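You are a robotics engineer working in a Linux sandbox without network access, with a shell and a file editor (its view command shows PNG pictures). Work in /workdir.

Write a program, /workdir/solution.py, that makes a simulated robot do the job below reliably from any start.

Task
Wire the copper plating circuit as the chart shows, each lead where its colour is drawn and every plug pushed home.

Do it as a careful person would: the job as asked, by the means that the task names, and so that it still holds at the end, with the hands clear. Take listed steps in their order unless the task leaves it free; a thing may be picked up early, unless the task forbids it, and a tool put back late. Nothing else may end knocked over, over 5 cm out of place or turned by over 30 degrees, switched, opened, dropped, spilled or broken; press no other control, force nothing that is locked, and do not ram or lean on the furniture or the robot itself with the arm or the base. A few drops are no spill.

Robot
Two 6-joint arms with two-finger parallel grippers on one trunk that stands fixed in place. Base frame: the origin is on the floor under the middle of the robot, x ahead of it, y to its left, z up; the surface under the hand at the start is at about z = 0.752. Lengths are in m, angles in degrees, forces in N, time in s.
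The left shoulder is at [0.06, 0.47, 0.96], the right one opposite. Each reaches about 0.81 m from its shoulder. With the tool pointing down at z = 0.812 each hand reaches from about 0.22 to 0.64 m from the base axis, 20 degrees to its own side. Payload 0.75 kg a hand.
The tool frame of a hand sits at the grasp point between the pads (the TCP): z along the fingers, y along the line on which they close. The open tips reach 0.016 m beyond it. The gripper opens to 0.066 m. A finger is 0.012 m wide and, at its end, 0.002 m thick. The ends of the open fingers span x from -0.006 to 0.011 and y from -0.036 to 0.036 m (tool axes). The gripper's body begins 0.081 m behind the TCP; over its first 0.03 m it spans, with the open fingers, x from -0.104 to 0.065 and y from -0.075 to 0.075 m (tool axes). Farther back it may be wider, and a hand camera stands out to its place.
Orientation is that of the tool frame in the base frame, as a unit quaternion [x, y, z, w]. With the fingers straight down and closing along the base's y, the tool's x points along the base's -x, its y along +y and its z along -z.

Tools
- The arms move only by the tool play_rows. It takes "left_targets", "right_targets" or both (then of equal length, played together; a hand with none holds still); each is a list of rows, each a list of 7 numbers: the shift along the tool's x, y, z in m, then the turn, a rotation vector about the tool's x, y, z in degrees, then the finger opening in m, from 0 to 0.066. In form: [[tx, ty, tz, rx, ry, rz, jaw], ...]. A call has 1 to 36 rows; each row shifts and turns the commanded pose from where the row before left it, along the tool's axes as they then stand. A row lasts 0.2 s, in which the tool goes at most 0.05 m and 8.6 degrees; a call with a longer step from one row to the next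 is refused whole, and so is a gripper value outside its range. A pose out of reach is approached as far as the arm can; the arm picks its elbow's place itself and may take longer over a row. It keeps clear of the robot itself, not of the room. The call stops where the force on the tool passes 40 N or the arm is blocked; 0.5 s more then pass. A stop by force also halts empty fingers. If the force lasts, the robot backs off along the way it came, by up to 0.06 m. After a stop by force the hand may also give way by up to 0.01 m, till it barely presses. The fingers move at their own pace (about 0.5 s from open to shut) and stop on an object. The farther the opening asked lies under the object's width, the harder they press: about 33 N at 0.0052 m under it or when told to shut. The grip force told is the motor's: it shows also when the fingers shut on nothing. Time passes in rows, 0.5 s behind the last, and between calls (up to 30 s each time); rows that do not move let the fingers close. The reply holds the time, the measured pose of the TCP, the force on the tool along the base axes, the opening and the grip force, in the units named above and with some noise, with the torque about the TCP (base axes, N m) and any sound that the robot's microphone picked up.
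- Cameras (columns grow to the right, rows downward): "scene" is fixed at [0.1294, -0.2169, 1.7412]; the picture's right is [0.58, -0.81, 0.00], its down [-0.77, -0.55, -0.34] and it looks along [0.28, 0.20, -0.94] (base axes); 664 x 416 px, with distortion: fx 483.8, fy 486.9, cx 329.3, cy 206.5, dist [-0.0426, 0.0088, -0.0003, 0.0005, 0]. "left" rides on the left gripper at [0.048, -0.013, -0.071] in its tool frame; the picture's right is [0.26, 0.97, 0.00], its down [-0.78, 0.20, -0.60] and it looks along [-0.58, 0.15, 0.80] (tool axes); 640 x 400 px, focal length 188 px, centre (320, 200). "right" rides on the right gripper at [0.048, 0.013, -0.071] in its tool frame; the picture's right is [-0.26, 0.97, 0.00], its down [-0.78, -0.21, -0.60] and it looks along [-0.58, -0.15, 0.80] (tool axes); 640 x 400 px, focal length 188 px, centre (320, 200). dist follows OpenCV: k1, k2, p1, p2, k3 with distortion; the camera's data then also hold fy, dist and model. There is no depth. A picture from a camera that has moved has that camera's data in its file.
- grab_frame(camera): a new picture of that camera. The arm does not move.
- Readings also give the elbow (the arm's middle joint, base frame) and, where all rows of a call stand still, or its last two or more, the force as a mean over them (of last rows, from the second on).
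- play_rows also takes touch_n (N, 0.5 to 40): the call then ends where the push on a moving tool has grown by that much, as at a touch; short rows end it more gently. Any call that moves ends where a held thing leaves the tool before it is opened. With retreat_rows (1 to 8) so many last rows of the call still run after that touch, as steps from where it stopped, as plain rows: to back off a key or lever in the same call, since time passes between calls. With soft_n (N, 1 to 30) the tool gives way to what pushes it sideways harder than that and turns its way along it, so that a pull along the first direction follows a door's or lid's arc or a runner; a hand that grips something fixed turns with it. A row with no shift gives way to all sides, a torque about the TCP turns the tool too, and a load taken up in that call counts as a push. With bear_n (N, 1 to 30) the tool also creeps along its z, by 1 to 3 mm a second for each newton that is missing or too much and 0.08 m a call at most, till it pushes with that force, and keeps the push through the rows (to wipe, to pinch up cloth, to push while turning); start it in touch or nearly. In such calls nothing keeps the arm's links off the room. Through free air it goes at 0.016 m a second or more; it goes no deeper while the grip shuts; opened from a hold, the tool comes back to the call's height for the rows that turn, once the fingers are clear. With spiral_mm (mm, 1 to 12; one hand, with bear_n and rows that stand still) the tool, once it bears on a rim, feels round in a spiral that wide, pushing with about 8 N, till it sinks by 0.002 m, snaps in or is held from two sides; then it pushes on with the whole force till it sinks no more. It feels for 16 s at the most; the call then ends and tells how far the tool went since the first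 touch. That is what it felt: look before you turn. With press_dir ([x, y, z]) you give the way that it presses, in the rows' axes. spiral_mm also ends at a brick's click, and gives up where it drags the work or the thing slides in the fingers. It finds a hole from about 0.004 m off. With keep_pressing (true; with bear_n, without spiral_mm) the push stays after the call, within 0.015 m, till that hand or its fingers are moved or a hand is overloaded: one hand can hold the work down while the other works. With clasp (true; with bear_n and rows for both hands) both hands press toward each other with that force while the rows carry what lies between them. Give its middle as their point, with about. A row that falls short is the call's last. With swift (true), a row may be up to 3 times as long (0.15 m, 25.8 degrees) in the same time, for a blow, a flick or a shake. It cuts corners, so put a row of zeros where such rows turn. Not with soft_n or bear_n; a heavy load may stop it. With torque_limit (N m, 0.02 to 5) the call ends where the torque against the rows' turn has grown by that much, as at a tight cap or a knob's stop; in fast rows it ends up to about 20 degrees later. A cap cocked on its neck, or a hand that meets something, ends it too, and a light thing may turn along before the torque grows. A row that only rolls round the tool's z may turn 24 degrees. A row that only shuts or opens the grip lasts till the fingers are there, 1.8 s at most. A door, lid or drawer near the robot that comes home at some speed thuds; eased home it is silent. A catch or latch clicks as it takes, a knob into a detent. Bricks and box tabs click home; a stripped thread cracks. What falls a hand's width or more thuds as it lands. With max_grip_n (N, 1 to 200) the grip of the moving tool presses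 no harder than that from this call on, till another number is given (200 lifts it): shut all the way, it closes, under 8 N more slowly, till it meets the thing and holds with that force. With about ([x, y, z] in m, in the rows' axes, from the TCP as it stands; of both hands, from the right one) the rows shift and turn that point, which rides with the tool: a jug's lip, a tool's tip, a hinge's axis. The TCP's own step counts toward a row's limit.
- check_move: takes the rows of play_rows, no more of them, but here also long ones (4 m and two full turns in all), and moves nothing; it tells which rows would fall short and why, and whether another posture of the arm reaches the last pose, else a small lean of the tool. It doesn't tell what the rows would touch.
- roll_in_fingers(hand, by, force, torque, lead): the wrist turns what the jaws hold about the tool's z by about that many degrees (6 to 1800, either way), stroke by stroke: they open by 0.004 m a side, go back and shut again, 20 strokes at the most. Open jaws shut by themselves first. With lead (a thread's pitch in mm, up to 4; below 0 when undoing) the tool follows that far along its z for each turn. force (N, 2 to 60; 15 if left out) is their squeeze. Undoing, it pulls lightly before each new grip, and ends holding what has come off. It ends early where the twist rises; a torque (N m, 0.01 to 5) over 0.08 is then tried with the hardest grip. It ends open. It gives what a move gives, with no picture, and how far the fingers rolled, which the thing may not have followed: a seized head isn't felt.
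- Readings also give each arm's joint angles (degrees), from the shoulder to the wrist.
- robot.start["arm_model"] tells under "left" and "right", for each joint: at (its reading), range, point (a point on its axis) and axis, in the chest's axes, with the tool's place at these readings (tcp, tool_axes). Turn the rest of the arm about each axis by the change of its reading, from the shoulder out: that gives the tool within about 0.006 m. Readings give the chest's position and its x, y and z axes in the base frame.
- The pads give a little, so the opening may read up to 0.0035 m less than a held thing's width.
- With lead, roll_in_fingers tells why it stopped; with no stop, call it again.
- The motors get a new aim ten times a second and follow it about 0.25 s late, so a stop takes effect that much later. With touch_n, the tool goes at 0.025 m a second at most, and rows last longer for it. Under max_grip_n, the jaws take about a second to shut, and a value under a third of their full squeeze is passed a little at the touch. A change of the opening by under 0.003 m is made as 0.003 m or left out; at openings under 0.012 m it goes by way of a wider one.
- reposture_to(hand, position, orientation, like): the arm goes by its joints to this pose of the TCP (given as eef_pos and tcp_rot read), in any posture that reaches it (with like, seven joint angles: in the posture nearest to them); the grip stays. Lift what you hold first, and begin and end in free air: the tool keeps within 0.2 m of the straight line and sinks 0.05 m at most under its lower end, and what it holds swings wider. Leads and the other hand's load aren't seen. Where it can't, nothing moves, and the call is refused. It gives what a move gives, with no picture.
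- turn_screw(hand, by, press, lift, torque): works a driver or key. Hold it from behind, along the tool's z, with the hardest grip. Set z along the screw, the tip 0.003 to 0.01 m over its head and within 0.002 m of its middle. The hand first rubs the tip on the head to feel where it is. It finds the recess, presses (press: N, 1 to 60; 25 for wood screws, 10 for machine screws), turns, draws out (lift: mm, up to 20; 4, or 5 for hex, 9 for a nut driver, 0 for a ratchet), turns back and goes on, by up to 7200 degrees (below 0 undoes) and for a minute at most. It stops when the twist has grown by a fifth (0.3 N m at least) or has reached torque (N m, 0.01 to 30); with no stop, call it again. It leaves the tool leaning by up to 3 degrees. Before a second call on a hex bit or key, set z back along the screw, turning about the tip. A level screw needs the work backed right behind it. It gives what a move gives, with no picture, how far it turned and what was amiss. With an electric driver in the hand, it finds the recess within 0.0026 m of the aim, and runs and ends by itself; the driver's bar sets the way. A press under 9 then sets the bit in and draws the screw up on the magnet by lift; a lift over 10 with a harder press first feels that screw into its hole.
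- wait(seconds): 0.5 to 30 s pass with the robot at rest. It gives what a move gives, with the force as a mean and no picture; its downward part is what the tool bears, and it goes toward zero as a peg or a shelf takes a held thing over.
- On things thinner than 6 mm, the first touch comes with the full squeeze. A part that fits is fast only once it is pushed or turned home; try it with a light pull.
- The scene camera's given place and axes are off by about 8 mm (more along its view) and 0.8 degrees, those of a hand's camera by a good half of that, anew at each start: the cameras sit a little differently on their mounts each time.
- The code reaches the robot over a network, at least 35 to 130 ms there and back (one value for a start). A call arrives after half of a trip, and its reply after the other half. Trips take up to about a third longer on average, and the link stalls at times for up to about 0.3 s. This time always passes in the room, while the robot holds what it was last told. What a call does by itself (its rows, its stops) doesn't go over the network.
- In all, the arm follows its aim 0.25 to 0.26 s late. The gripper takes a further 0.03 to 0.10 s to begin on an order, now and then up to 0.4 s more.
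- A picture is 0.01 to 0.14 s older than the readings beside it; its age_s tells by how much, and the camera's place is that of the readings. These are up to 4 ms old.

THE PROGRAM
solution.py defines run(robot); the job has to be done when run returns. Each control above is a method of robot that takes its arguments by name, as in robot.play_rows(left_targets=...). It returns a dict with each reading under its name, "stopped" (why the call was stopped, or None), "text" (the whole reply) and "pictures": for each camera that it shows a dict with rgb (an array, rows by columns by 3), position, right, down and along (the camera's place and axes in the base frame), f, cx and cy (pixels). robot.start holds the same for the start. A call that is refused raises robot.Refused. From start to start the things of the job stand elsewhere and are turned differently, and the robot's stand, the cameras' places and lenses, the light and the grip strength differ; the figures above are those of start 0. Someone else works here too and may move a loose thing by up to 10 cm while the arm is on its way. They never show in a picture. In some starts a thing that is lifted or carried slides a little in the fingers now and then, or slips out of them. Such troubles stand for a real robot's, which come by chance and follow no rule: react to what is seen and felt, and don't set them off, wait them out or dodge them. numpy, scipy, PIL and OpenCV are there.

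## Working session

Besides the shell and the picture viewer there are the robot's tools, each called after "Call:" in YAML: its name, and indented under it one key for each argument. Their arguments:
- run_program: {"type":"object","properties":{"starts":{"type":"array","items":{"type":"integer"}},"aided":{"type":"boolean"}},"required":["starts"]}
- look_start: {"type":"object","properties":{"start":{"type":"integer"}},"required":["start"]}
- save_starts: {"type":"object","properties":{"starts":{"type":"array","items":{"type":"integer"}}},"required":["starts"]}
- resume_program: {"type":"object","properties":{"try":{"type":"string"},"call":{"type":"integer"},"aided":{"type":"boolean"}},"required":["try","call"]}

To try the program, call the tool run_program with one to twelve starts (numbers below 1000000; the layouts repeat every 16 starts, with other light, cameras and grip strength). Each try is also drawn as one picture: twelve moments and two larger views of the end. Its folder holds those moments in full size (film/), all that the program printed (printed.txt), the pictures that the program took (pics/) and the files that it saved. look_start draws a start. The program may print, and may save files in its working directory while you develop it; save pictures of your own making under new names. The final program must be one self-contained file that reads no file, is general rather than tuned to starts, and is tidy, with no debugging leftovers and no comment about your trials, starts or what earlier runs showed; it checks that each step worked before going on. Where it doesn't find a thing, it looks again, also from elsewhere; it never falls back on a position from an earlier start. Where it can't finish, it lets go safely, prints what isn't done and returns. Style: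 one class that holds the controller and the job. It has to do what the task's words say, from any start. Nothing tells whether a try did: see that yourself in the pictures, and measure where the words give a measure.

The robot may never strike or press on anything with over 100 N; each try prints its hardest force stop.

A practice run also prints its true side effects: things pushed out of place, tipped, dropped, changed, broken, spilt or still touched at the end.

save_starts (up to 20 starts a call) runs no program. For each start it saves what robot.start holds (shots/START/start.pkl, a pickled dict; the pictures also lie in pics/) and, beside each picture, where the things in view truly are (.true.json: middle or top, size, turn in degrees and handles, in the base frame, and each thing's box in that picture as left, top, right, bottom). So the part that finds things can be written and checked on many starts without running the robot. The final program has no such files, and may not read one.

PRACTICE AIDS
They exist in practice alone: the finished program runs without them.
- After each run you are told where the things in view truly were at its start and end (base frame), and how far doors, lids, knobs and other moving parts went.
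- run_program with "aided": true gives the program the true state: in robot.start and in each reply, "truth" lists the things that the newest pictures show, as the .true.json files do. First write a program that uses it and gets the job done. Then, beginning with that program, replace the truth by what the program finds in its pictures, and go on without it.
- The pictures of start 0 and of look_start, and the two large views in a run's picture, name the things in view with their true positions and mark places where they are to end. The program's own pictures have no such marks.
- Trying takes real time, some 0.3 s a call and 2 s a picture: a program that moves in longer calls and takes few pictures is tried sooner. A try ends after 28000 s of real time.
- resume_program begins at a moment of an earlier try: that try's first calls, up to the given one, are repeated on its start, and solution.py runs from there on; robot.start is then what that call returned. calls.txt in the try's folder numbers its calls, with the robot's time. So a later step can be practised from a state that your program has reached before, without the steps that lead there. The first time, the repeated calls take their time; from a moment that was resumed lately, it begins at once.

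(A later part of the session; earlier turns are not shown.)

View /workdir/view/a.png

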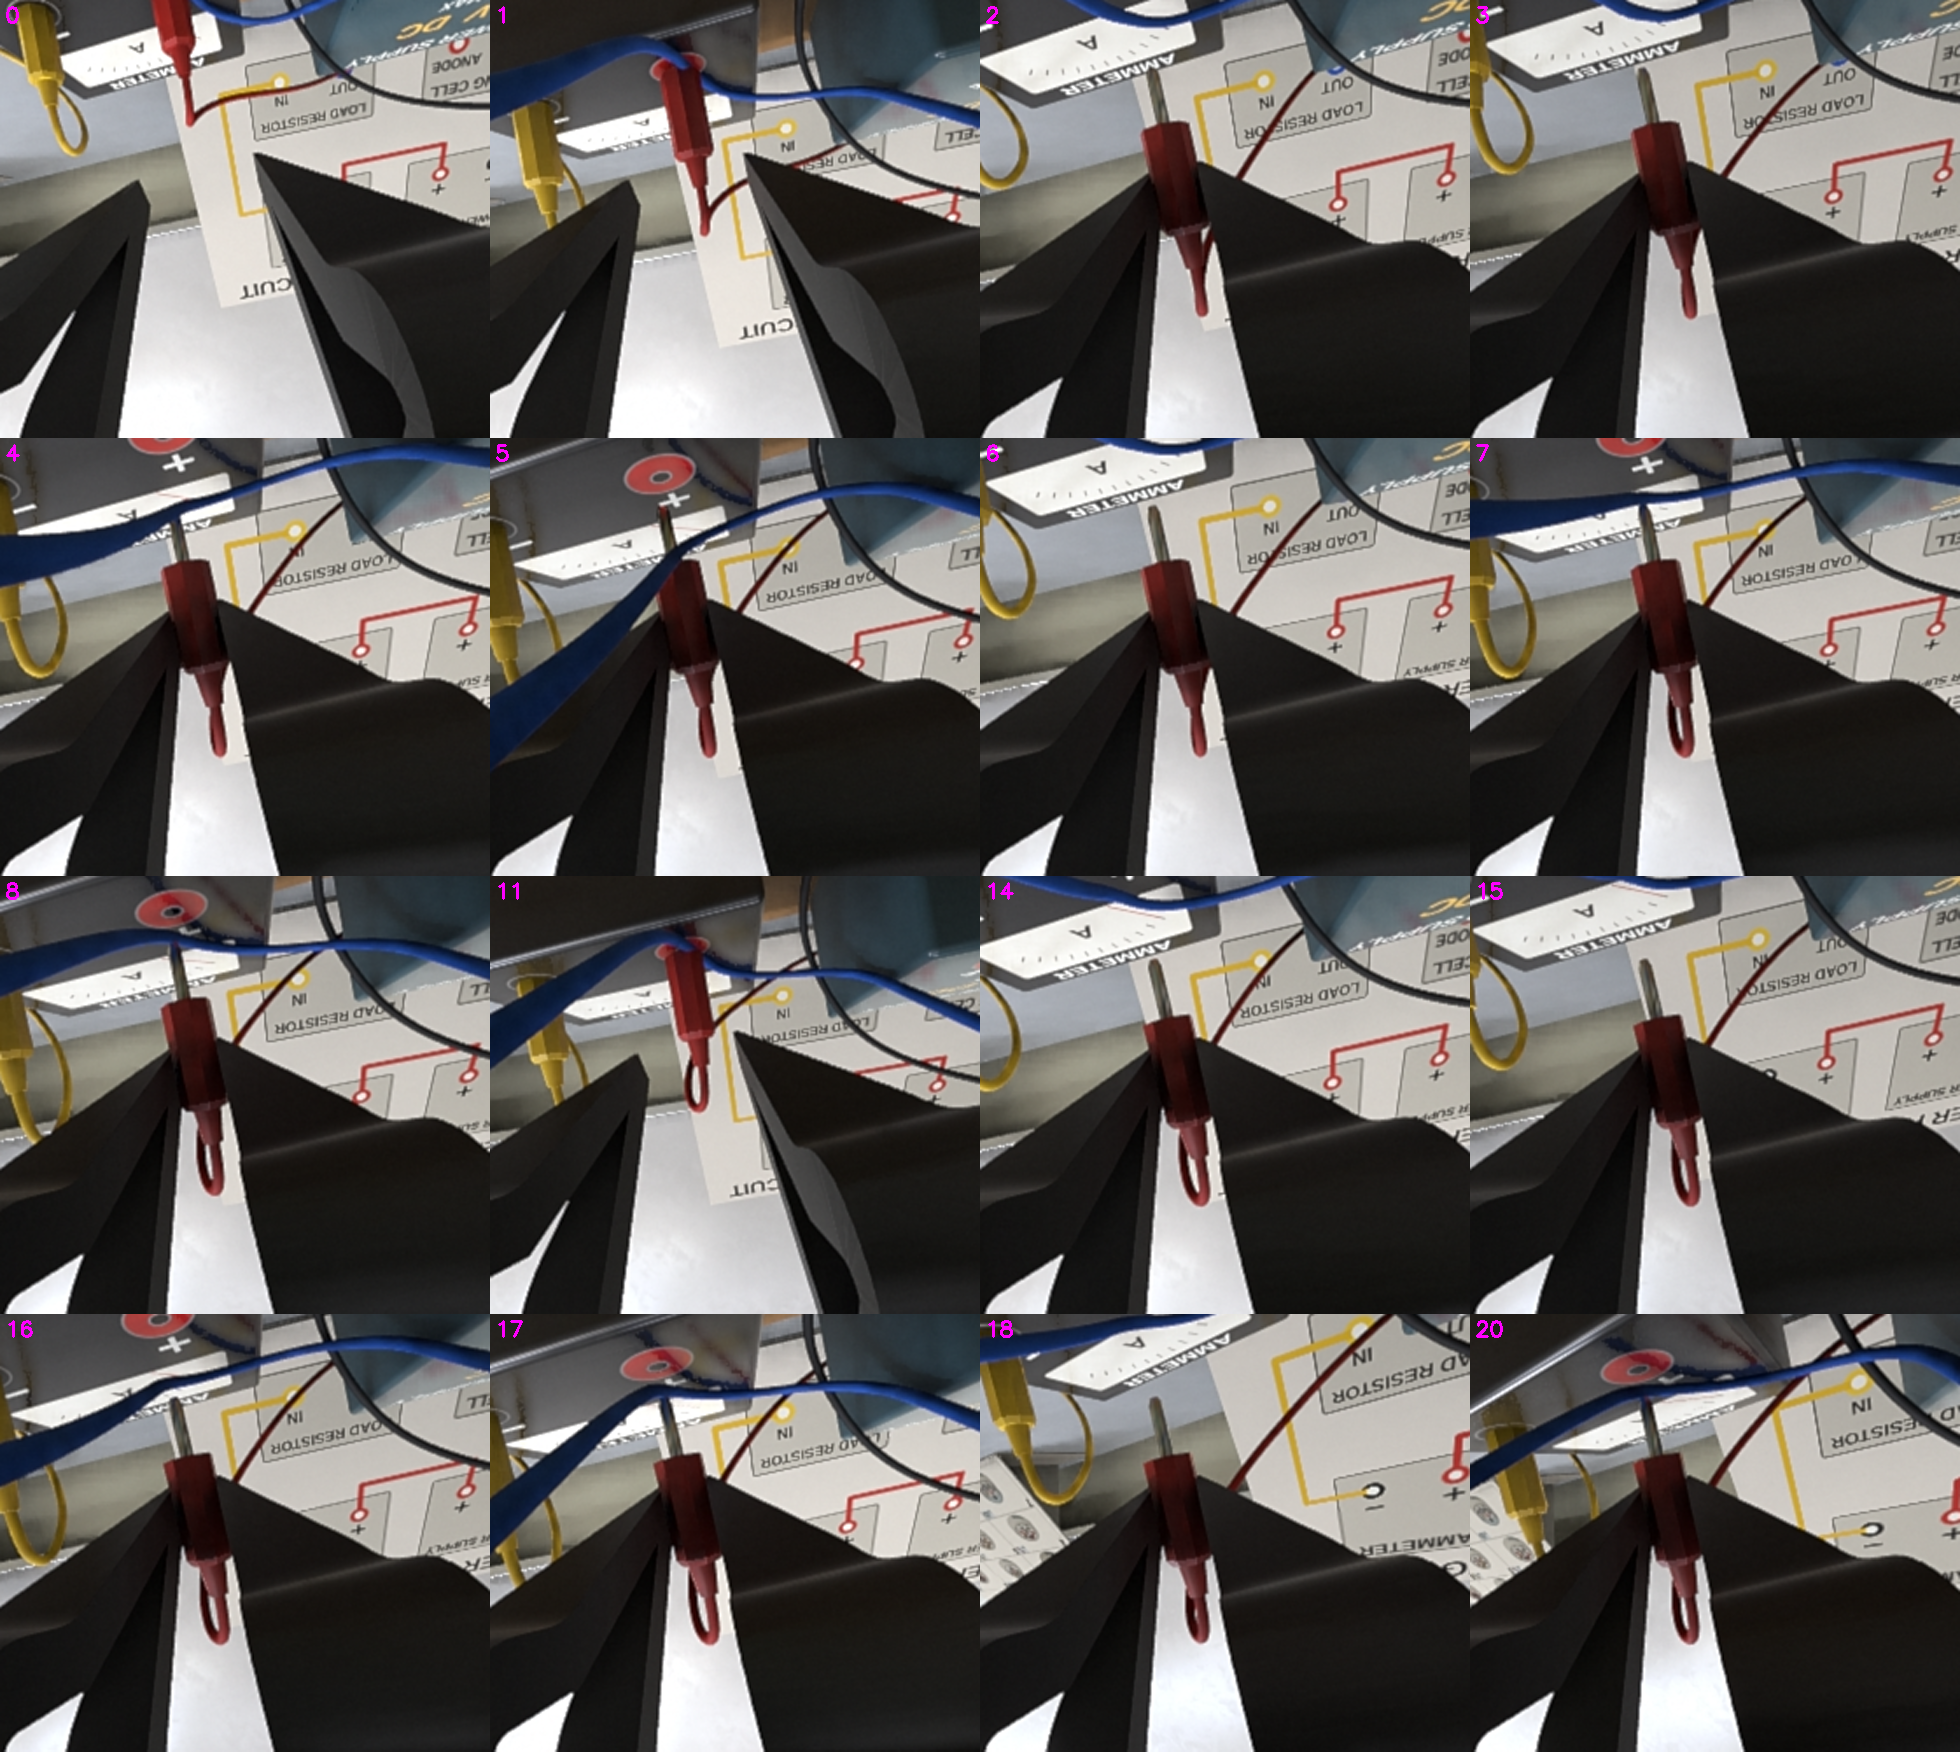

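```bash
cd /workdir; grep -v "\* press" runs/054_start209/log.txt | cut -c1-170 | sed -n 1,110p; cat dev/src/a_geometry.py
```

```text
CHECKPOINT red 78
#79 right 26 t 116.7 at [-101.3 -359.6  284.2] lag [-0.3  0.9 -0.3  0.6 -0.2 -0.4] F [5.1, 1.2, 1.7] w 0.0281 0.0   
#80 left 11 t 119.5 at [-21.4 257.9 170.3] lag [ 0.1 -0.5  0.1 -0.2  0.1  0.2] F [-8.9, 6.2, -1.2] w 0.066 0.0   
#81 look 0 left True q 0.48 n 0 s 0.0 [ 0.1 -0.1  0. ] [-0.  -0.1  0. ]
  * seen red [-52.7 237.2   6.2] yaw -27.9 pitch -0.0 q 0.68 sh 1.00 like 0.95 0 0.00
  * lean (81, 0)
#82 left 7 t 122.0 at [-34.5 226.1  88.2] lag [ 0.  -0.4 -1.1 -0.2  0.8 -0.2] F [3.1, -0.7, 2.1] w 0.0341 0.0   
#83 look 1 left True q 0.41 n 0 s 0.2 [-0.4  0.1  0.1] [ 0.1  0.  -0.1]
  * hover red [-52.1 236.9   5.8] yaw -28.2 pitch -0.1 q 0.74 sh 1.00 like 1.00 red [-52.1 236.9   6.1] yaw -28.2 pitch 0.2 q 0.74 sh 1.00 like 1.00
  * lean (81, 0)
#84 left 4 t 123.7 at [-34.6 226.1  42.1] lag [-0.2 -0.5 -1.1 -0.2  0.9 -0. ] F [0.6, -0.6, 1.4] w 0.0341 0.1   
#85 look 2 left True q 0.40 n 0 s 0.5 [ 0.1  0.9 -0.6] [-0. -0. -0.]
  * hover red [-51.4 237.2   6.4] yaw -28.2 pitch 0.1 q 0.73 sh 1.00 like 1.00 red [-51.4 237.2   6.6] yaw -28.3 pitch -0.0 q 0.73 sh 1.00 like 1.00
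#86 left 4 t 125.4 at [-33.7 227.7  29.8] lag [-0.2 -0.3 -1.  -0.3  0.9  0.4] F [-1.2, -1.0, 1.9] w 0.023 0.1   
#87 left 2 t 126.4 at [-32.4 227.6  22.1] lag [-0.1 -0.5 -0.8 -0.2  0.3  0.5] F [2.6, -2.5, 1.3] w 0.023 0.1   
#88 left 2 t 127.4 at [-35.2 228.   15.4] lag [-0.1 -0.5 -0.5 -0.3  0.4  0.6] F [-1.1, 0.7, 1.1] w 0.023 0.0   
#89 look 3 left True q 0.31 n 0 s 0.2 [-0.4  0.4 -0.4] [-0. -0. -0.]
  * hover red [-52.6 237.1   6.6] yaw -28.6 pitch -0.1 q 0.57 sh 1.00 like 0.92 red [-52.6 237.1   6.6] yaw -28.6 pitch -0.1 q 0.57 sh 1.00 like 0.92
  * aside [0.7]
#90 left 4 t 129.3 at [-35.5 227.9  15.1] lag [-0.1 -0.5 -0.5 -0.3  0.3  0.1] F [-5.5, 4.3, 4.5] w 0.0122 24.0 {'max_grip_n': 200}  
  * expected red [16.9  0.  12.1] ang 80.5 lean 0.0 q 0.00
#91 left 4 t 130.7 at [-34.1 227.4  75.9] lag [-0.   2.1 -0.4 -0.3  0.4  0.3] F [-2.0, 1.5, -3.9] w 0.0122 23.9   
#92 look 4 left True q 0.41 n 0 s 0.2 [-0.6 -0.1  0. ] [0.1 0.  0.1]
  * held red [18.   0.3 12.1] ang 80.6 lean 0.3 q 0.61  0.61 0.61 
#93 left 10 t 134.4 at [-78.8 231.2  71. ] lag [ 0.2  1.4 -0.3 -0.2  0.1  0.6] F [4.9, -4.3, -2.5] w 0.0122 23.6   
#94 left 5 t 136.0 at [-80.1 232.4  24. ] lag [ 0.3 -0.8 -0.4 -0.4  0.   0.4] F [2.0, -1.3, 1.3] w 0.0122 23.9   
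#95 left 2 t 137.0 at [-79.8 232.2  15.3] lag [ 0.3 -0.8 -0.3 -0.6 -0.1  0.8] F [0.0, 0.8, 6.6] w 0.0122 23.9   
#96 left 4 t 138.4 at [-79.9 232.5  15.4] lag [ 0.3 -0.7 -0.5 -0.5  0.2  0.7] F [-3.7, 4.5, 3.9] w 0.013 3.8 {'max_grip_n': 3}  
#97 left 7 t 140.4 at [-74.9 232.9  14.5] lag [-0.  -0.8  0.4 -0.3 -0.3  0.3] F [-6.7, 4.5, 3.7] w 0.0132 4.3   
#98 left 4 t 141.8 at [-74.8 232.7  14.5] lag [-0.  -0.6  0.1 -0.4 -0.   0.3] F [-6.7, 4.7, 3.5] w 0.0122 24.3 {'max_grip_n': 200}  
#99 left 4 t 143.2 at [-73.4 232.   73.9] lag [ 0.   1.9 -0.6 -0.1 -0.4  0.2] F [7.2, -4.9, -3.5] w 0.0122 24.7   
#100 look 5 left True q 0.42 n 0 s 0.1 [ 0.1 -0.2  0.3] [-0.   0.1 -0. ]
  * held red [14.2  1.6 20.1] ang 58.7 lean 2.7 q 0.59  0.59 0.62 
#101 left 22 t 149.0 at [ 38.1  55.2 166.8] lag [ 0.2 -0.6 -0.5 -0.6  0.1  0.6] F [1.2, -1.6, 1.2] w 0.0122 23.9   
#102 look 6 left True q 0.48 n 0 s 0.1 [-0.   0.1  0.1] [-0.1 -0.  -0.1]
  * held red [14.   1.1 20.2] ang 59.3 lean 2.0 q 0.52  0.52 0.50 
#103 left 4 t 151.2 at [ 37.   55.7 145.9] lag [ 0.3 -0.8 -0.1 -0.4 -0.   0.4] F [1.0, -1.6, 1.7] w 0.0122 23.7   
#104 look 7 left True q 0.40 n 0 s 0.4 [-0.1 -0.1  0.2] [-0.1  0.1 -0.1]
  * held red [14.1  1.  20. ] ang 60.3 lean 1.7 q 0.51  0.51 0.50 
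#105 left 3 t 153.3 at [ 37.3  54.5 134.6] lag [ 0.3 -0.8 -0.4 -0.7 -0.2  0.6] F [1.4, -1.0, 2.2] w 0.0122 24.2   
#106 look 8 left True q 0.39 n 0 s 0.5 [-0.   0.1 -0.1] [-0.2  0.1 -0.1]
  * held red [14.3  1.  19.7] ang 61.2 lean 1.6 q 0.49  0.49 0.49 
  * sighted False [-1.  -0.   0.7]
#107 left 2 t 155.3 at [ 35.5  53.5 129.4] lag [ 0.2 -0.7 -0.4 -0.2 -0.3 -0.1] F [1.7, -1.2, 1.6] w 0.0122 23.9   
#108 left 2 t 156.3 at [ 35.2  53.8 125.7] lag [ 0.1 -0.7 -0.3 -0.2 -0.5  0.1] F [1.3, -1.4, 2.2] w 0.0122 23.4   
#109 left 2 t 157.3 at [ 36.   55.2 123.4] lag [ 0.1 -0.8  0.1  0.4 -0.6 -0.5] F [-0.6, 0.9, 1.7] w 0.0122 23.4   
  * peck [-1. -0.  0.] [-0.2  0.2  0.5] lag [ 0.1 -0.8  0.1  0.4 -0.6 -0.5] F [-0.6, 0.9, 1.7] 0.0122
  * pecked [-0.9 -0.   0.2]
#117 look 9 left True q 0.37 n 0 s 0.3 [-0.2  0.4  0.5] [-0.1  0.1 -0. ]
  * held red [14.2  1.  19.9] ang 61.1 lean 1.4 q 0.44  0.44 0.45 
  * sighted False [-1.5  0.2  0.3]
#118 left 4 t 165.0 at [ 35.6  55.7 132. ] lag [ 0.   2.1 -0.3 -0.5 -0.4  0.5] F [2.7, -2.5, -3.9] w 0.0122 23.9   
#119 left 2 t 166.0 at [ 36.9  55.8 128.7] lag [ 0.2 -0.5 -0.4 -0.4 -0.3  0.5] F [-0.2, 2.0, 0.9] w 0.0122 23.9   
#120 left 2 t 167.0 at [ 35.3  55.  123.7] lag [ 0.2 -0.3 -0.5 -0.   0.3 -0. ] F [-1.2, 2.7, 3.3] w 0.0122 23.9   
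#121 left 1 t 167.8 at [ 35.3  55.  123.6] lag [ 0.2 -0.6 -0.4 -0.6  0.2  0.5] F [-1.4, 3.4, 3.9] w 0.0122 23.4   
  * peck [-1.8  0.1  0. ] [-0.6  0.   0.5] lag [ 0.2 -0.6 -0.4 -0.6  0.2  0.5] F [-1.4, 3.4, 3.9] 0.0122
  * pecked [-1.9 -1.4  0.3]
#129 look 10 left True q 0.37 n 0 s 0.1 [-0.1  0.3  0.1] [-0.   0.1  0. ]
  * held red [14.2  1.  19.8] ang 61.2 lean 1.3 q 0.50  0.50 0.50 
  * sighted False [-1.4 -0.9  0.4]
#130 left 4 t 175.6 at [ 34.5  55.9 129.6] lag [ 0.   2.1  0.1 -0.8 -0.3  1. ] F [0.8, 0.2, -3.5] w 0.0122 24.1   
#131 left 2 t 176.6 at [ 35.7  55.8 129.1] lag [ 0.2 -0.7 -0.1  0.2 -0.4 -0.4] F [0.4, -0.4, 0.7] w 0.0122 24.2   
#132 left 2 t 177.6 at [ 34.2  55.6 123.6] lag [ 0.1 -0.5 -0.1 -0.3  0.   0.4] F [-0.8, 4.5, 2.3] w 0.0122 23.6   
#133 left 1 t 178.4 at [ 34.3  55.6 123.7] lag [ 0.1 -0.8  0.1 -1.1 -0.1  1.1] F [-3.6, 5.3, 4.5] w 0.0122 23.9   
  * peck [-1.9  0.5  0. ] [-1.3  0.3  0.6] lag [ 0.1 -0.8  0.1 -1.1 -0.1  1.1] F [-3.6, 5.3, 4.5] 0.0122
  * pecked [-2.2 -0.3  0.1]
#142 look 11 left True q 0.35 n 0 s 0.2 [-0.2  0.4  0.3] [-0.   0.1 -0. ]
  * held red [14.2  1.1 19.7] ang 61.5 lean 1.5 q 0.48  0.48 0.49 
  * sighted False [-1.4 -0.1  0.3]
#143 left 4 t 187.3 at [ 35.7  56.3 131. ] lag [ 0.1  2.2  0.1 -0.1 -0.3  0.2] F [-0.1, -0.8, -3.8] w 0.0122 24.7   
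#144 left 2 t 188.2 at [ 35.9  55.4 126.6] lag [ 0.2 -0.3 -0.2 -0.1 -0.2 -0.2] F [-0.6, 1.9, 0.8] w 0.0122 24.5   
#145 left 1 t 189.1 at [ 35.8  55.4 126.3] lag [ 0.1 -0.4 -0.2 -0.2 -0.1 -0.1] F [0.9, 2.4, 1.7] w 0.0122 23.8   
#146 left 2 t 190.2 at [ 35.8  55.  123.5] lag [ 0.1 -0.6 -0.1  0.3  0.1 -0.2] F [-1.7, 4.7, 3.8] w 0.0122 23.9   
  * peck [-1.4  0.4  0. ] [ 0.1 -0.2  0.7] lag [ 0.1 -0.6 -0.1  0.3  0.1 -0.2] F [-1.7, 4.7, 3.8] 0.0122
  * pecked [-0.3 -1.1  0.4]
#154 look 12 left True q 0.35 n 0 s 0.1 [-0.3  0.2  0.1] [-0.1  0.  -0.1]
  * held red [14.2  1.1 19.5] ang 61.6 lean 1.5 q 0.45  0.45 0.47 
  * sighted False [-1.3 -0.5  0.5]
#155 left 4 t 198.1 at [ 36.   55.6 130.5] lag [ 0.   2.   0.1 -0.1 -0.4  0. ] F [0.7, -1.9, -2.9] w 0.0122 23.7   
#156 left 2 t 199.3 at [ 33.9  55.2 127.5] lag [ 0.2 -0.5 -0.1  0.4 -0.3 -0.6] F [0.3, 0.4, 1.5] w 0.0122 24.2   
#157 left 1 t 200.1 at [ 34.   55.6 123.8] lag [ 0.2 -0.4 -0.1 -0.3  0.1  0.1] F [-0.7, 4.1, 1.5] w 0.0122 24.0   
#158 left 1 t 200.9 at [ 34.1  55.3 123.7] lag [ 0.2 -0.7  0.1 -0.3  0.2  0.5] F [-2.7, 4.8, 3.7] w 0.0122 24.2   
  * peck [-3.4 -0.   0. ] [0.1 0.6 0.9] lag [ 0.2 -0.7  0.1 -0.3  0.2  0.5] F [-2.7, 4.8, 3.7] 0.0122
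  * pecked [-2.4 -1.7  0.5]
#167 look 13 left True q 0.36 n 0 s 0.1 [-0.1  0.3  0. ] [-0.   0.1 -0. ]
  * held red [14.2  1.  19.6] ang 61.7 lean 1.4 q 0.45  0.45 0.47 
#168 left 5 t 209.7 at [ 36.   54.2 164.3] lag [ 0.1  2.2  0.1 -0.3  0.1  0.2] F [-0.1, 2.2, -3.2] w 0.0122 23.6   
#170 left 39 t 219.0 at [ 44.   61.9 164.1] lag [ 0.  -0.2 -0.8  0.9  0.6 -1. ] F [-1.9, 1.6, 2.5] w 0.0122 24.0   
#171 look 14 left True q 0.44 n 0 s 1.0 [-0.2  0.3 -0.3] [ 0.2 -0.3  0. ]
  * held red [14.1  1.  19.9] ang 61.6 lean 1.2 q 0.55  0.55 0.50 
#172 left 4 t 221.1 at [ 43.4  62.8 142. ] lag [ 0.2 -0.3 -0.6 -0.2  0.7  0.2] F [2.4, -0.5, 1.0] w 0.0122 24.4   
#173 look 15 left True q 0.38 n 0 s 0.8 [ 0.6 -0.2 -0.8] [ 0.2 -0.1 -0.1]
  * held red [14.3  0.9 19.7] ang 62.2 lean 1.1 q 0.51  0.51 0.45 
#174 left 3 t 223.1 at [ 43.8  61.9 132. ] lag [ 0.2 -0.4 -0.5 -0.6  0.4  0.6] F [2.1, -1.3, 1.5] w 0.0122 24.0   
#175 look 16 left True q 0.37 n 0 s 1.0 [ 0.2  0.7 -0.4] [ 0.2 -0.2 -0. ]
  * held red [14.6  0.9 19.2] ang 63.3 lean 1.0 q 0.48  0.48 0.45 
  * sighted False [-0.8  0.1  0.7]
#176 left 2 t 225.0 at [ 41.9  60.9 128.4] lag [ 0.  -0.5 -0.7  0.6 -0.2 -0.5] F [1.1, -1.7, 0.0] w 0.0122 24.2   
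#177 left 2 t 226.0 at [ 41.3  61.4 123.6] lag [ 0.1 -0.4 -0.5 -0.1  0.4  0. ] F [-2.5, 1.0, 2.7] w 0.0122 24.0   
#178 left 1 t 226.8 at [ 41.8  61.3 123.6] lag [ 0.  -0.6 -0.2  0.3  0.4 -0.6] F [-1.4, 3.3, 5.9] w 0.0122 24.1   
  * peck [-0.8  0.1  0. ] [-1.  -0.3  0.9] lag [ 0.  -0.6 -0.2  0.3  0.4 -0.6] F [-1.4, 3.3, 5.9] 0.0122
  * pecked [-2.   0.6  0.7]
#186 look 17 left True q 0.32 n 0 s 0.5 [-0.7  0.  -0.1] [ 0.  -0.1 -0.2]
  * held red [14.8  0.9 18.9] ang 63.5 lean 1.0 q 0.49  0.49 0.50 
  * sighted False [-1.5  0.3  0.6]
#187 left 4 t 234.5 at [ 41.8  62.3 135.7] lag [-0.   1.9 -0.2 -0.1  0.2 -0.1] F [5.1, -5.6, -3.3] w 0.0122 23.8   
#188 left 3 t 235.7 at [ 43.3  61.  128.4] lag [ 0.1 -0.4 -0.6 -0.   0.4 -0.1] F [2.1, -1.7, 1.9] w 0.0122 23.5   
#189 left 2 t 236.7 at [ 42.6  61.3 124.6] lag [ 0.1 -0.5 -0.5  0.5  0.2 -0.5] F [1.0, -0.3, 0.7] w 0.0122 23.9   
#190 left 1 t 237.5 at [ 42.7  61.1 123.7] lag [ 0.1 -0.8 -0.1 -0.4  0.3  0.2] F [-1.5, 0.8, 3.0] w 0.0122 23.7   
  * peck [-0.6 -0.3  0. ] [-0.3 -0.1  1. ] lag [ 0.1 -0.8 -0.1 -0.4  0.3  0.2] F [-1.5, 0.8, 3.0] 0.0122
"""Wires the copper plating circuit with the robot's two arms.

The job is planned in the board's frame: its origin lies on the table under the middle of the board, x points away from
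the robot, y to the left and z up. Lengths are in metres, joint angles in degrees.
"""
from types import SimpleNamespace

import cv2
import numpy as np
from numpy.linalg import inv, norm
from scipy.ndimage import median_filter
from scipy.spatial.transform import Rotation

MM = 0.001
UP = np.array([0.0, 0.0, 1.0])

# The board and what is mounted on it: x from, x to, y from, y to, z from, z to.
BLOCKS = {name: np.reshape(span, (3, 2)).T * MM for name, span in dict(
    board=(-149.8, 149.8, -165.3, 165.3, 4.0, 13.6),
    supply=(24.9, 134.9, 15.9, 144.7, 13.6, 84.0),
    ammeter=(25.3, 134.6, -140.0, -25.4, 13.6, 58.0),
    lid=(-114.9, -39.2, 22.0, 138.3, 55.5, 76.9),
    tank=(-111.9, -42.2, 25.0, 135.3, 13.6, 55.5),
    load=(-114.4, -39.7, -140.6, -25.2, 13.6, 49.0),
    dial=(79.4, 118.4, -127.8, -38.2, 58.0, 58.2)).items()}
# Their colours, top and sides.
PAINT = dict(table=((150, 153, 160),) * 2, board=((170, 128, 88), (110, 78, 50)), supply=((55, 88, 108), (36, 60, 74)),
             ammeter=((52, 52, 58), (28, 27, 29)), lid=((230, 233, 235), (160, 160, 160)), tank=((85, 100, 88),) * 2,
             load=((45, 112, 78), (26, 70, 46)), dial=((232, 235, 235),) * 2)
COLOURS = dict(red=(205, 55, 55), yellow=(225, 200, 60), blue=(60, 100, 210), black=(42, 42, 46))
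SOCKETS = {name: np.array(place) * MM for name, place in {
    'supply -': (47.4, 110.2, 84.0), 'supply +': (47.4, 51.7, 84.0),
    'ammeter +': (47.4, -53.8, 58.0), 'ammeter -': (47.4, -111.9, 58.0),
    'cathode': (-92.8, 110.2, 76.9), 'anode': (-92.8, 51.7, 76.9),
    'load out': (-92.8, -53.8, 49.0), 'load in': (-92.8, -111.9, 49.0)}.items()}
SOCKET_COLOURS = dict(zip(SOCKETS, ('black', 'red', 'red', 'black', 'black', 'red', 'blue', 'yellow')))
SOCKET_RADIUS = 9.6 * MM
# The sockets that each lead joins, in the order of work: far ones first, as a wired lead's slack falls to the far side.
CHART = dict(red=('supply +', 'ammeter +'), yellow=('ammeter -', 'load in'), black=('supply -', 'cathode'),
             blue=('anode', 'load out'))

# A plug's place is the middle of its body's front face; its axis points from there along the pin.
PIN, BODY, RADIUS = 17 * MM, 30 * MM, 6.5 * MM

SIDE = dict(left=1, right=-1)
UPPER_ARM, FOREARM, HAND = np.array([0.0596, 0.0, 0.3]), 0.3, 0.1998
JOINT_LOW = np.array([-170, -95, 18, -165, 12, -168])
JOINT_HIGH = np.array([170, 65, 160, 165, 121, 168])
WIDE = 0.066
# Corners of a finger in the tool frame, with y counted from its pad.
FINGER = {name: np.array(place) * MM for name, place in dict(
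    A=(8.5, 0.7, 16.3), B=(-1.2, 0.2, 14.7), C=(-25.6, 6.8, -53.5), M=(18.8, 25.2, -36.6), F=(19.3, 5.6, -40),
    N=(24.3, 27.6, -43.7), O=(22.2, 26.8, -57.7), Q=(25.4, 6.3, -46.8), G=(21.8, 7.7, -58), H=(18.6, 7.7, -59.5),
    I=(18.5, 26.8, -59.3), J=(18, 7.9, -71.5), K=(18.2, 27, -71.3), P=(-18.7, 7.8, -60), R=(-18.7, 7.8, -90)).items()}


# ---------------------------------------------------------------- poses and kinematics

def unit(v):
    return v / (norm(v, axis=-1, keepdims=True) + 1e-12)


def pose(rotation, position):
    frame = np.eye(4)
    frame[:3, :3], frame[:3, 3] = rotation, position
    return frame


def apply(frame, points):
    return np.asarray(points) @ frame[:3, :3].T + frame[:3, 3]


def shifted(frame, by):
    return pose(frame[:3, :3], frame[:3, 3] + by)


def twist(v):
    return pose(Rotation.from_rotvec(v[3:]).as_matrix(), v[:3])


def untwist(frame):
    return np.r_[frame[:3, 3], Rotation.from_matrix(frame[:3, :3]).as_rotvec()]


def turn(axis, degrees):
    c, s = np.cos(np.radians(degrees)), np.sin(np.radians(degrees))
    return np.array({'x': [[1, 0, 0], [0, c, -s], [0, s, c]], 'y': [[c, 0, s], [0, 1, 0], [-s, 0, c]],
                     'z': [[c, -s, 0], [s, c, 0], [0, 0, 1]]}[axis])


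def pointing(yaw, pitch):
    """The tool pointing down, then tilted away from the robot by pitch and turned about the vertical by yaw."""
    return turn('z', yaw) @ turn('y', 180 - pitch)


def shoulder(hand):
    return np.array([0.06, 0.47 * SIDE[hand], 0.96])


def forward(hand, q):
    """The tool's pose in the base frame at the joint angles q."""
    upper = turn('z', q[0]) @ turn('y', q[1])
    fore = upper @ turn('y', q[2])
    tool = fore @ turn('z', q[3]) @ turn('y', q[4]) @ turn('z', q[5])
    return pose(tool, shoulder(hand) + upper @ UPPER_ARM + FOREARM * fore[:, 2] + HAND * tool[:, 2])


def inverse(hand, tool):
    """The elbow-up joint angles for a tool pose in the base frame; out of reach the arm is stretched toward it."""
    wrist = tool[:3, 3] - HAND * tool[:3, 2] - shoulder(hand)
    upper, bend = norm(UPPER_ARM), np.arctan2(UPPER_ARM[0], UPPER_ARM[2])
    elbow = np.arccos(np.clip((wrist @ wrist - upper ** 2 - FOREARM ** 2) / (2 * upper * FOREARM), -1, 1))
    lift = np.arctan2(norm(wrist[:2]), wrist[2]) - np.arctan2(FOREARM * np.sin(elbow), upper + FOREARM * np.cos(elbow))
    q = np.degrees([np.arctan2(wrist[1], wrist[0]), lift - bend, elbow + bend])
    m = (turn('z', q[0]) @ turn('y', q[1] + q[2])).T @ tool[:3, :3]
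    return np.r_[q, np.degrees([np.arctan2(m[1, 2], m[0, 2]), np.arccos(np.clip(m[2, 2], -1, 1)),
                                np.arctan2(m[2, 1], -m[2, 0])])]


def joint_margin(q):
    return min((q - JOINT_LOW).min(), (JOINT_HIGH - q).min())


def nominal_mount(hand):
    s = SIDE[hand]
    axes = np.array([[0.2563 * s, 0.9666, 0], [-0.7760, 0.2058 * s, -0.5962], [-0.5763, 0.1528 * s, 0.8028]]).T
    return pose(Rotation.from_matrix(axes).as_matrix(), [0.048, -0.0126 * s, -0.0712])


def finger_points(names, width, side):
    return (np.array([FINGER[name] for name in names]) + [0, width / 2, 0]) * [1, side, 1]
```

```bash
cd /workdir; cat dev/src/c_plugs.py dev/src/d_plan.py
```

```text
# ---------------------------------------------------------------- plugs in a picture

LYING_SPREAD = np.array([4 * MM, 3 * MM, 1.5 * MM, 0.2, 0.02, 0.15])
HELD_SPREAD = np.array([3 * MM, 1 * MM, 2.5 * MM, 0.15, 0.06, 0.03])
STANDING_SPREAD = np.array([2.5 * MM, 1 * MM, 1 * MM, 0.2, 0.03, 0.03])


def table_colour(view):
    pixels = np.mgrid[:400:5, :640:5][::-1].reshape(2, -1).T.astype(float)
    pixels = pixels[is_free(view, pixels)]
    eye, directions = view.camera[:3, 3], rays(view, view.camera, pixels)
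    depth, colour = cast(eye, directions)
    x, y, _ = (eye + directions * depth[:, None]).T
    bare = (colour == PAINT['table'][0]).all(1) & (np.abs(x) < 0.22) & (np.abs(y) < 0.42)
    if bare.sum() < 150:
        return np.full(3, np.percentile(sample(view.rgb, pixels).mean(1), 75))
    return np.percentile(sample(view.rgb, pixels[bare]), 60, axis=0)


def colour_maps(view, colour):
    """Where a lead's colour is, a map that steps by one or more at its rim, and an image in which it is bright."""
    r, g, b = np.moveaxis(blurred(view.rgb, 0.6) / np.float32(view.light), -1, 0)
    if colour == 'black':
        brightest, darkest = np.maximum(np.maximum(r, g), b), np.minimum(np.minimum(r, g), b)
        darkness = -np.log(brightest + 0.05)
        return (brightest < 0.64) & (brightest - darkest < 0.09), darkness / 0.35, 110 * darkness[..., None]
    share, image = {'red': ((r - np.maximum(g, b)) / (r + 0.1) - 0.4, r - 1.3 * g),
                    'yellow': ((np.minimum(r, g) - b - 0.8 * np.abs(r - g)) / (g + 0.1) - 0.2, (r + g) / 2 - 1.4 * b),
                    'blue': ((b - np.maximum(r, g)) / (b + 0.1) - 0.28, b - (r + g) / 2)}[colour]
    return share > 0, np.clip(0.5 + share / 0.2, 0, 1), 150 * image[..., None]


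# Pairs of points, along and across a plug, that lie just inside and just outside of its flanks, shoulders and tail.
PLUG_STEPS = np.array([[(s, side * t), (beyond, side * u)] for side in (-1, 1) for s, t, beyond, u in (
    *((s, 4.8, s, 8.6) for s in (-3, -10, -17, -24)), (-2, 4.6, 2.5, 4.6), (-2, 3.5, 3, 3.5), (-26, 4.8, -33, 6),
    (-35, 0, -35, 5.5), (-41, 0, -41, 5))]) * MM


def plug_pixels(view, places, axes, points):
    """Where points that are given along and across plugs appear, when the plugs are seen from the side."""
    sideways = unit(np.cross(axes, view.camera[:3, 3] - places))
    return project(view, view.camera, places[..., None, :] + points[:, :1] * axes[..., None, :]
                   + points[:, 1:] * sideways[..., None, :])


def plug_likeness(view, rim, places, axes):
    """How much of their outline plugs at these poses show: 1 at the most, and less for what is hidden."""
    inner, outer = (plug_pixels(view, places, axes, PLUG_STEPS[:, i]) for i in (0, 1))
    steps = np.clip(sample(rim, inner) - sample(rim, outer), -0.5, 1)
    return np.where(is_free(view, inner) & is_free(view, outer), steps, 0.3).mean(-1)


def pin_gleam(view, plug):
    """By how much the pin is brighter than what lies beside it."""
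    points = np.mgrid[3:14.1:1, -4.2:4.3:0.7].reshape(2, -1).T * MM
    brightness = sample(view.rgb, plug_pixels(view, plug.place, plug.axis, points)).mean(-1)
    strip = np.log(brightness + 8).reshape(12, 13).mean(0)
    return max(strip[i] - max(strip[:i].min(), strip[i + 1:].min()) for i in range(3, 10))


def turned_part(sides, *rings):
    angles = np.arange(sides) * 2 * np.pi / sides
    corners = [(along, radius * np.cos(a), radius * np.sin(a)) for along, radius in rings for a in angles]
    return np.array(corners) * 1.015 * MM


# Corners of a plug's hexagonal body, of its strain relief and of its pin, in the plug's frame.
PLUG_PARTS = dict(body=turned_part(6, (0, 6.9), (-28, 6.9), (-30, 5.0)), tail=turned_part(16, (-29, 3.9), (-40, 2.3)),
                  pin=turned_part(16, (-1, 2.0), (14.5, 2.0), (17, 1.0)))


def plug_outline(view, frame, names):
    """Points and tangents, in the plug's frame, on the outline that the named parts of a plug have in a view."""
    camera = inv(frame) @ view.camera
    corners = {name: project(view, camera, part).astype(np.float32) for name, part in PLUG_PARTS.items()}
    hulls = {name: cv2.convexHull(corners[name], returnPoints=False)[:, 0] for name in corners}
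    points, tangents = [], []
    for name in names:
        hull, part = hulls[name], PLUG_PARTS[name]
        for a, b in zip(hull, np.roll(hull, -1)):
            spacing = 2.5 if norm(part[a] - part[b]) > 7 * MM else 1.2
            count = round(norm(corners[name][a] - corners[name][b]) / spacing)
            for share in (np.arange(count) + 0.5) / max(count, 1):
                point = part[a] + (part[b] - part[a]) * share
                pixel = tuple(project(view, camera, point))
                if point[0] > -39.5 * MM and all(cv2.pointPolygonTest(corners[other][hulls[other]], pixel, True) < -0.7
                                                 for other in hulls if other != name):
                    points.append(point)
                    tangents.append(unit(part[a] - part[b]))
    return np.reshape(points, (-1, 3)), np.reshape(tangents, (-1, 3))


def pin_image(view):
    """An image in which narrow, upright things such as a held plug's pin are bright."""
    rgb = blurred(view.rgb[40:220, 240:400], 0.5)
    contrast = norm(rgb - median_filter(rgb, size=(1, 21, 1)), axis=2)
    image = np.zeros(view.free.shape + (1,), np.float32)
    image[40:220, 240:400, 0] = cv2.GaussianBlur(120 * contrast / (contrast + 25), (0, 0), 0.9, sigmaY=0.3)
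    return image


def fit_plug(views, colour, frame, spread, pin=None):
    """Refines a plug's pose in one or more views; the spread is that of a twist about the middle of its body."""
    middle = pose(np.eye(3), [-BODY / 2, 0, 0])

    def placed(v):
        return frame @ middle @ twist(spread * v) @ inv(middle)

    def part(view, image, names, v):
        points, tangents = plug_outline(view, placed(v), names)
        return (view, image, lambda u: project_edges(view, inv(placed(u)) @ view.camera, points, tangents),
                np.full((len(points), 1), 90.0))

    images, v = [colour_maps(view, colour)[2] for view in views], np.zeros(6)
    for reach in ((5, 3), (2, 2)):
        parts = [part(view, image, ('body', 'tail'), v) for view, image in zip(views, images)]
        parts += [part(views[0], pin, ('pin',), v)] * len(views) if pin is not None else []
        v, fit, _ = align(parts, v, reach, 0.6)
    shown = np.concatenate([is_free(view, outline(v)[0]) for view, _, outline, _ in parts])
    frame = placed(v)
    return SimpleNamespace(colour=colour, frame=frame, place=frame[:3, 3], axis=frame[:3, 0], shown=shown.mean(),
                           quality=fit.sum() / max(shown.sum(), 8))


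def plug_frame(place, axis, side=None):
    """A plug's frame: x along the pin, y toward `side`, or level if that is left out."""
    side = np.cross(axis, UP) if side is None else side
    across = unit(side - axis * (axis @ side))
    return pose(np.array([axis, across, np.cross(axis, across)]).T, place)


def fit_held(views, colour, frame):
    """A held plug's pose in the tool frame, from views whose camera poses are given in that frame."""
    pin = np.median([pin_image(view) for view in views], 0).astype(np.float32)
    return max((fit_plug(views, colour, frame @ pose(turn('x', roll), np.zeros(3)), HELD_SPREAD, pin=pin)
                for roll in (0, 15, 30, 45)), key=lambda plug: plug.quality)


def slid_frames(view, colour, frame):
    """The likeliest places for a plug that has slid or pivoted in the fingers."""
    grid = np.mgrid[-14:18.1:1, -6:6.1:2, -30:31:5, -1:1.1:1].reshape(4, -1).T
    axes = Rotation.from_rotvec(np.radians(grid[:, 2:3]) * SIDEWAYS).apply(frame[:3, 0])
    places = (frame[:3, 3] + (axes - frame[:3, 0]) * BODY / 2
              + (grid[:, :1] * axes + grid[:, 1:2] * frame[:3, 2] + grid[:, 3:] * SIDEWAYS) * MM)
    score = plug_likeness(view, colour_maps(view, colour)[1], places, axes) - 0.002 * np.abs(grid) @ [1, 2, 0.3, 2]
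    chosen = []
    for i in np.argsort(-score)[:300]:
        if len(chosen) < 4 and all(norm((grid[i] - grid[j])[:3] / [3, 3, 8]) > 1 for j in chosen):
            chosen.append(i)
    return [plug_frame(places[i], axes[i], SIDEWAYS) for i in chosen]


def shoulder_gap(view, socket):
    """How far a plug that is nearly home stands proud, by the edge of its bright shoulder; None if that is not seen."""
    x, y, _ = view.camera[:3, 3] - socket
    angles, gaps = np.arctan2(y, x) + np.radians(np.arange(-45, 46, 7.5)), np.arange(-2, 5, 0.1) * MM
    rims = socket + np.c_[6.3 * np.cos(angles), 6.3 * np.sin(angles), 28 + 0 * angles] * MM + gaps[:, None, None] * UP
    light = np.log(view.rgb.mean(2) + 10)
    above, below = (sample(light, project(view, view.camera, rims + side * 0.7 * MM * UP)) for side in (1, -1))
    steps = np.sort(above - below, 1)[:, 2:-2].mean(1)
    return gaps[steps.argmax()] if view.anchored and steps.max() > 0.17 else None


def fit_standing(view, colour, socket):
    """The plug that stands in a socket; its gap is how far its body is above the socket, and proud if not home."""
    plug = max((fit_plug([view], colour, plug_frame(socket + gap * MM * UP, -UP, turn('z', roll)[1]), STANDING_SPREAD)
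                for gap in (0, 4, 8, 12) for roll in (0, 30)), key=lambda plug: plug.quality)
    plug.gap, plug.sure = plug.place[2] - socket[2], plug.quality > 0.3
    fine = shoulder_gap(view, socket) if plug.gap < 4.5 * MM else None
    plug.fine = fine
    plug.proud = plug.gap > 3 * MM if fine is None else fine > 2.05 * MM
    return plug


def fit_lying(view, colour, place, axis):
    plug = fit_plug([view], colour, plug_frame(place, axis), LYING_SPREAD)
    plug.likeness = plug_likeness(view, colour_maps(view, colour)[1], plug.place, plug.axis)
    plug.sure = plug.likeness + plug.quality + 0.2 * (pin_gleam(view, plug) > 0.1) > (1.5 if colour == 'black' else 1.3)
    return plug


def find_plugs(view, colour):
    """The plugs of one colour that lie in this view, on the table or on the board, the likeliest first."""
    member, rim, _ = colour_maps(view, colour)
    member = cv2.morphologyEx(np.uint8(member), cv2.MORPH_CLOSE, np.ones((1 + 6 * view.glare,) * 2))
    thickness = cv2.distanceTransform(member * view.free, cv2.DIST_L2, 3)
    rows, columns = np.nonzero((thickness >= 1.3) & (thickness < 25))
    eye, directions = view.camera[:3, 3], rays(view, view.camera, np.c_[columns, rows].astype(float))
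    floor = eye[2] + directions[:, 2] * cast(eye, directions)[0]
    depth = (floor + RADIUS - eye[2]) / np.minimum(directions[:, 2], -1e-3)
    middles, radius = eye + directions * depth[:, None], thickness[rows, columns] * depth / view.f
    level = np.abs(floor[:, None] - [0, *(block[1, 2] for block in BLOCKS.values())]).min(1) < 0.1 * MM
    middles = middles[level & (radius > 3 * MM) & (radius < 14 * MM) & (norm(middles - eye, axis=1) < 0.42)
                      & (np.abs(middles[:, :2] - [-0.04, 0]) < [0.22, 0.47]).all(1)]
    middles = middles[np.unique(np.round(middles / (1.5 * MM)), axis=0, return_index=True)[1]]
    angles = np.radians(np.arange(0, 360, 10))
    axes = np.c_[np.cos(angles), np.sin(angles), 0 * angles]
    likeness = np.array([plug_likeness(view, rim, middles + axis * BODY / 2, axis) for axis in axes]).T
    plugs = []
    while len(plugs) < 7 and likeness.size and likeness.max() > 0.45:
        i, j = np.unravel_index(likeness.argmax(), likeness.shape)
        plug = fit_lying(view, colour, middles[i] + axes[j] * BODY / 2, axes[j])
        plugs.append(plug)
        gap = middles - middles[i]
        near = (np.abs(gap @ axes[j]) < BODY * 0.6) & (norm(np.cross(gap, axes[j]), axis=1) < 9 * MM)
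        likeness[near[:, None] & (plug.sure | (axes @ axes[j] > 0))] = 0
    return [plug for plug in plugs if plug.sure]


def grown(mask, by):
    return cv2.dilate(mask.astype(np.uint8), cv2.getStructuringElement(cv2.MORPH_ELLIPSE, (2 * by + 1,) * 2)) > 0


def cord_mask(view, colour, width, brightness):
    """The pixels that may show a cord of this colour; a black one has less than that width and brightness."""
    if colour != 'black':
        return colour_maps(view, colour)[1] > 0.05
    rgb = blurred(view.rgb, 0.6) / np.float32(view.light)
    narrow = cv2.morphologyEx(rgb.max(2), cv2.MORPH_BLACKHAT, np.ones((width, width)))
    return (narrow > 0.2) & (np.ptp(rgb, axis=2) < 0.09) & (rgb.max(2) < brightness)


def cord_at_pin(view, frame, colours, standing):
    """Whether a cord of these colours crosses the pin of a plug at this frame, where the body could pinch it."""
    unknown = np.ones_like(view.free)
    for name, place in SOCKETS.items():
        corners = place + box_points((-10, -10, 0), (10, 10, 42 * (name in standing)))
        if apply(inv(view.camera), corners)[:, 2].min() > 0.02:
            cv2.fillConvexPoly(unknown, cv2.convexHull(np.int32(project(view, view.camera, corners))), 0)
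    lanes = [(along / 2, side * across) for side in (-1, 1) for across in (3.5, 5, 6.5, 8) for along in range(6, 36)]
    pixels = plug_pixels(view, frame[:3, 3], frame[:3, 0], np.array(lanes) * MM).reshape(8, -1, 2)
    cords = [np.float32(cord_mask(view, colour, 11, 0.64) * unknown) for colour in colours]
    crossed = [sample(cv2.morphologyEx(cord, cv2.MORPH_OPEN, np.ones((3, 3))), pixels).sum(1) > 1 for cord in cords]
    return any(hits[0] and hits[4] and hits.sum() >= 5 for hits in crossed)


def lead_mask(view, colour):
    """The pixels in which a lead of this colour lies on the table."""
    member = cord_mask(view, colour, 7, 1) & (view.free > 0)
    rows, columns = np.nonzero(member)
    eye, directions = view.camera[:3, 3], rays(view, view.camera, np.c_[columns, rows].astype(float))
    x, y, z = (eye + directions * cast(eye, directions)[0][:, None]).T
    member[rows, columns] = (z < 0.1 * MM) & (np.abs(x - 0.04) < 0.24) & (np.abs(np.abs(y) - 0.275) < 0.1)
    return member


def touching(view, colour, others):
    """In how many pixels other leads lie against this one."""
    return sum((grown(lead_mask(view, colour), 4) & lead_mask(view, other)).sum() for other in others)


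def clutter(view, ignored, frames, along, across):
    """The share of the table round plugs at these frames that is hidden or covered, but for the ignored pixels."""
    light, *tint = view.light @ OPPONENT.T
    covered = (np.abs(view.image[..., 0] / light - 0.95) > 0.42) | (norm(view.image[..., 1:] - tint, axis=2) > 25)
    patch = np.mgrid[along[0]:along[1]:2, -across:across + 1:2, 0:1].reshape(3, -1).T * MM
    pixels = project(view, view.camera, np.array([apply(frame, patch) for frame in frames]) * [1, 1, 0] + 2 * MM * UP)
    return np.where(is_free(view, pixels), sample(np.float32(covered & ~grown(ignored, 2)), pixels), 0.1).mean(1)


def plug_mask(view, plug):
    """The pixels of a lying plug and the first bit of its cord."""
    corners = plug_pixels(view, plug.place, plug.axis, np.array([(18, -7), (18, 7), (-100, 10), (-100, -10)]) * MM)
    return cv2.fillConvexPoly(np.zeros_like(view.free), np.round(corners).astype(np.int32), 1) > 0


# ---------------------------------------------------------------- room for the hand

GRIP_POINT, GRIP_BACK = np.array([2.0, 0.0, 11.5]) * MM, 17 * MM
SIDEWAYS = np.array([0.0, 1.0, 0.0])
BEST_ANGLE, MOST_ANGLE = 53, 66
# The angles and rolls at which a lying plug may be taken, each after its cost, the best first.
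LEANS = sorted((angle + 2 * abs(roll), (angle, roll))
               for angle in range(BEST_ANGLE, 94, 4) for roll in range(-24, 25, 12))
PICK_JAW, RELEASE_JAW, CLOSE_JAW, HELD_WIDTH = 0.034, 0.028, 0.023, 0.0123
# The hand keeps out of the chart behind the board and of the equipment to the right of the leads.
KEEP_OUT = np.array([[(0.19, -0.33, 0), (1, 0.33, 0.06)], [(0.22, -0.33, 0), (1, 0.33, 0.3)],
                     [(-0.17, -1, 0), (0.25, -0.405, 0.045)], [(-0.17, -1, 0), (0.25, -0.44, 0.08)]])
# The front and the top of the robot's trunk, in the base frame.
TRUNK = np.array([0.17, 0.838])


def box_points(low, high):
    """Points on the faces of a box that is given in millimetres."""
    lines = [np.linspace(a, b, int((b - a) / 13) + 2) for a, b in zip(low, high)]
    points = np.stack(np.meshgrid(*lines), -1).reshape(-1, 3)
    return points[((points == low) | (points == high)).any(1)] * MM


HAND_POINTS = np.concatenate([box_points((-19, -75, -101), (19, 75, -71)),
                              box_points((-113, -22, -135), (-30, 22, -96)),
                              box_points((-30, -30, -230), (30, 30, -101))])
CAMERA_POINTS = box_points((30, -24, -92), (65, 0, -66))


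def hand_points(hand, width):
    edges = [finger_points(edge, width, side) for side in (-1, 1) for edge in 'AM BC AF CI MN NK CP'.split()]
    fingers = [a + (b - a) * share for a, b in edges for share in (0.25, 0.5, 0.75, 1)]
    return np.concatenate([HAND_POINTS, CAMERA_POINTS * [1, SIDE[hand], 1], fingers])


def clearance(points, standing):
    """The least distance from the points to the board, the plugs that stand in the given sockets and the table."""
    plugs = [SOCKETS[name] + np.array([(-7, -7, 0), (7, 7, 48)]) * MM for name in standing]
    boxes = np.array([*BLOCKS.values(), *KEEP_OUT, *plugs])
    gaps = np.maximum(boxes[:, 0] - points[:, None], points[:, None] - boxes[:, 1])
    return min((norm(np.maximum(gaps, 0), axis=2) + np.minimum(gaps.max(2), 0)).min(), points[:, 2].min())


def grip_frame(angle):
    """A plug's frame in the tool frame, when its pin stands at this angle to the fingers."""
    axis = turn('y', angle) @ UP
    return plug_frame(GRIP_POINT + axis * GRIP_BACK, axis, SIDEWAYS)


def grasp(frame, angle, roll=0):
    """The tool pose that takes a lying plug at this angle, with the hand rolled sideways about the plug."""
    rolled = plug_frame(frame[:3, 3], frame[:3, 0]) @ pose(turn('x', roll), np.zeros(3))
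    return shifted(rolled @ inv(grip_frame(angle)), (0.5 + abs(roll) / 7) * MM * UP)


def pivoted(frame, degrees):
    """A held plug's frame after it has turned between the pads."""
    return pose(turn('y', degrees), GRIP_POINT) @ shifted(frame, -GRIP_POINT)


def grip_angle(frame):
    return np.degrees(np.arctan2(frame[0, 0], frame[2, 0]))


def upright_frame(place, yaw):
    return plug_frame(place, -UP, turn('z', yaw) @ SIDEWAYS)


def grip_shift(frame):
    """By how much a plug at this frame is held nearer to its pin than it should be."""
    return apply(inv(frame), GRIP_POINT)[0] + GRIP_BACK


def is_firm(frame, leeway=0):
    """Whether a plug at this frame has enough of its body between the pads to be pushed."""
    return abs(grip_shift(frame)) < 8 * MM + leeway and abs(apply(inv(frame), GRIP_POINT)[2]) < 6 * MM + leeway


def sway(tool, count, degrees):
    """The rotation vector by which a plug is tilted in one of a series of rocks, mostly about the tool's y."""
    across = tool[:3, 1]
    return np.radians(degrees) * (np.sin(2.1 * count) * across + 0.6 * np.sin(1.2 * count) * np.cross(across, UP))


def likeliest_spot(guess, along, misses):
    """Where the hole is likeliest to be hit, given a guess that is less sure along one direction, and the misses."""
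    grid = np.mgrid[-5:5.1:0.5, -5:5.1:0.5, :1].reshape(3, -1).T * MM
    likely = (1 + ((grid @ along / 1.6) ** 2 + (grid @ np.cross(along, UP)) ** 2) / MM ** 2) ** -2.5
    for miss in misses:
        likely *= 1 - 0.8 * np.exp(-(norm((guess + grid - miss)[:, :2], axis=1) / (1.7 * MM)) ** 4)
    reach = np.exp(-0.5 * (norm(grid[:, None] - grid, axis=2) / (1.3 * MM)) ** 2)
    return guess + grid[(reach @ likely).argmax()]
```

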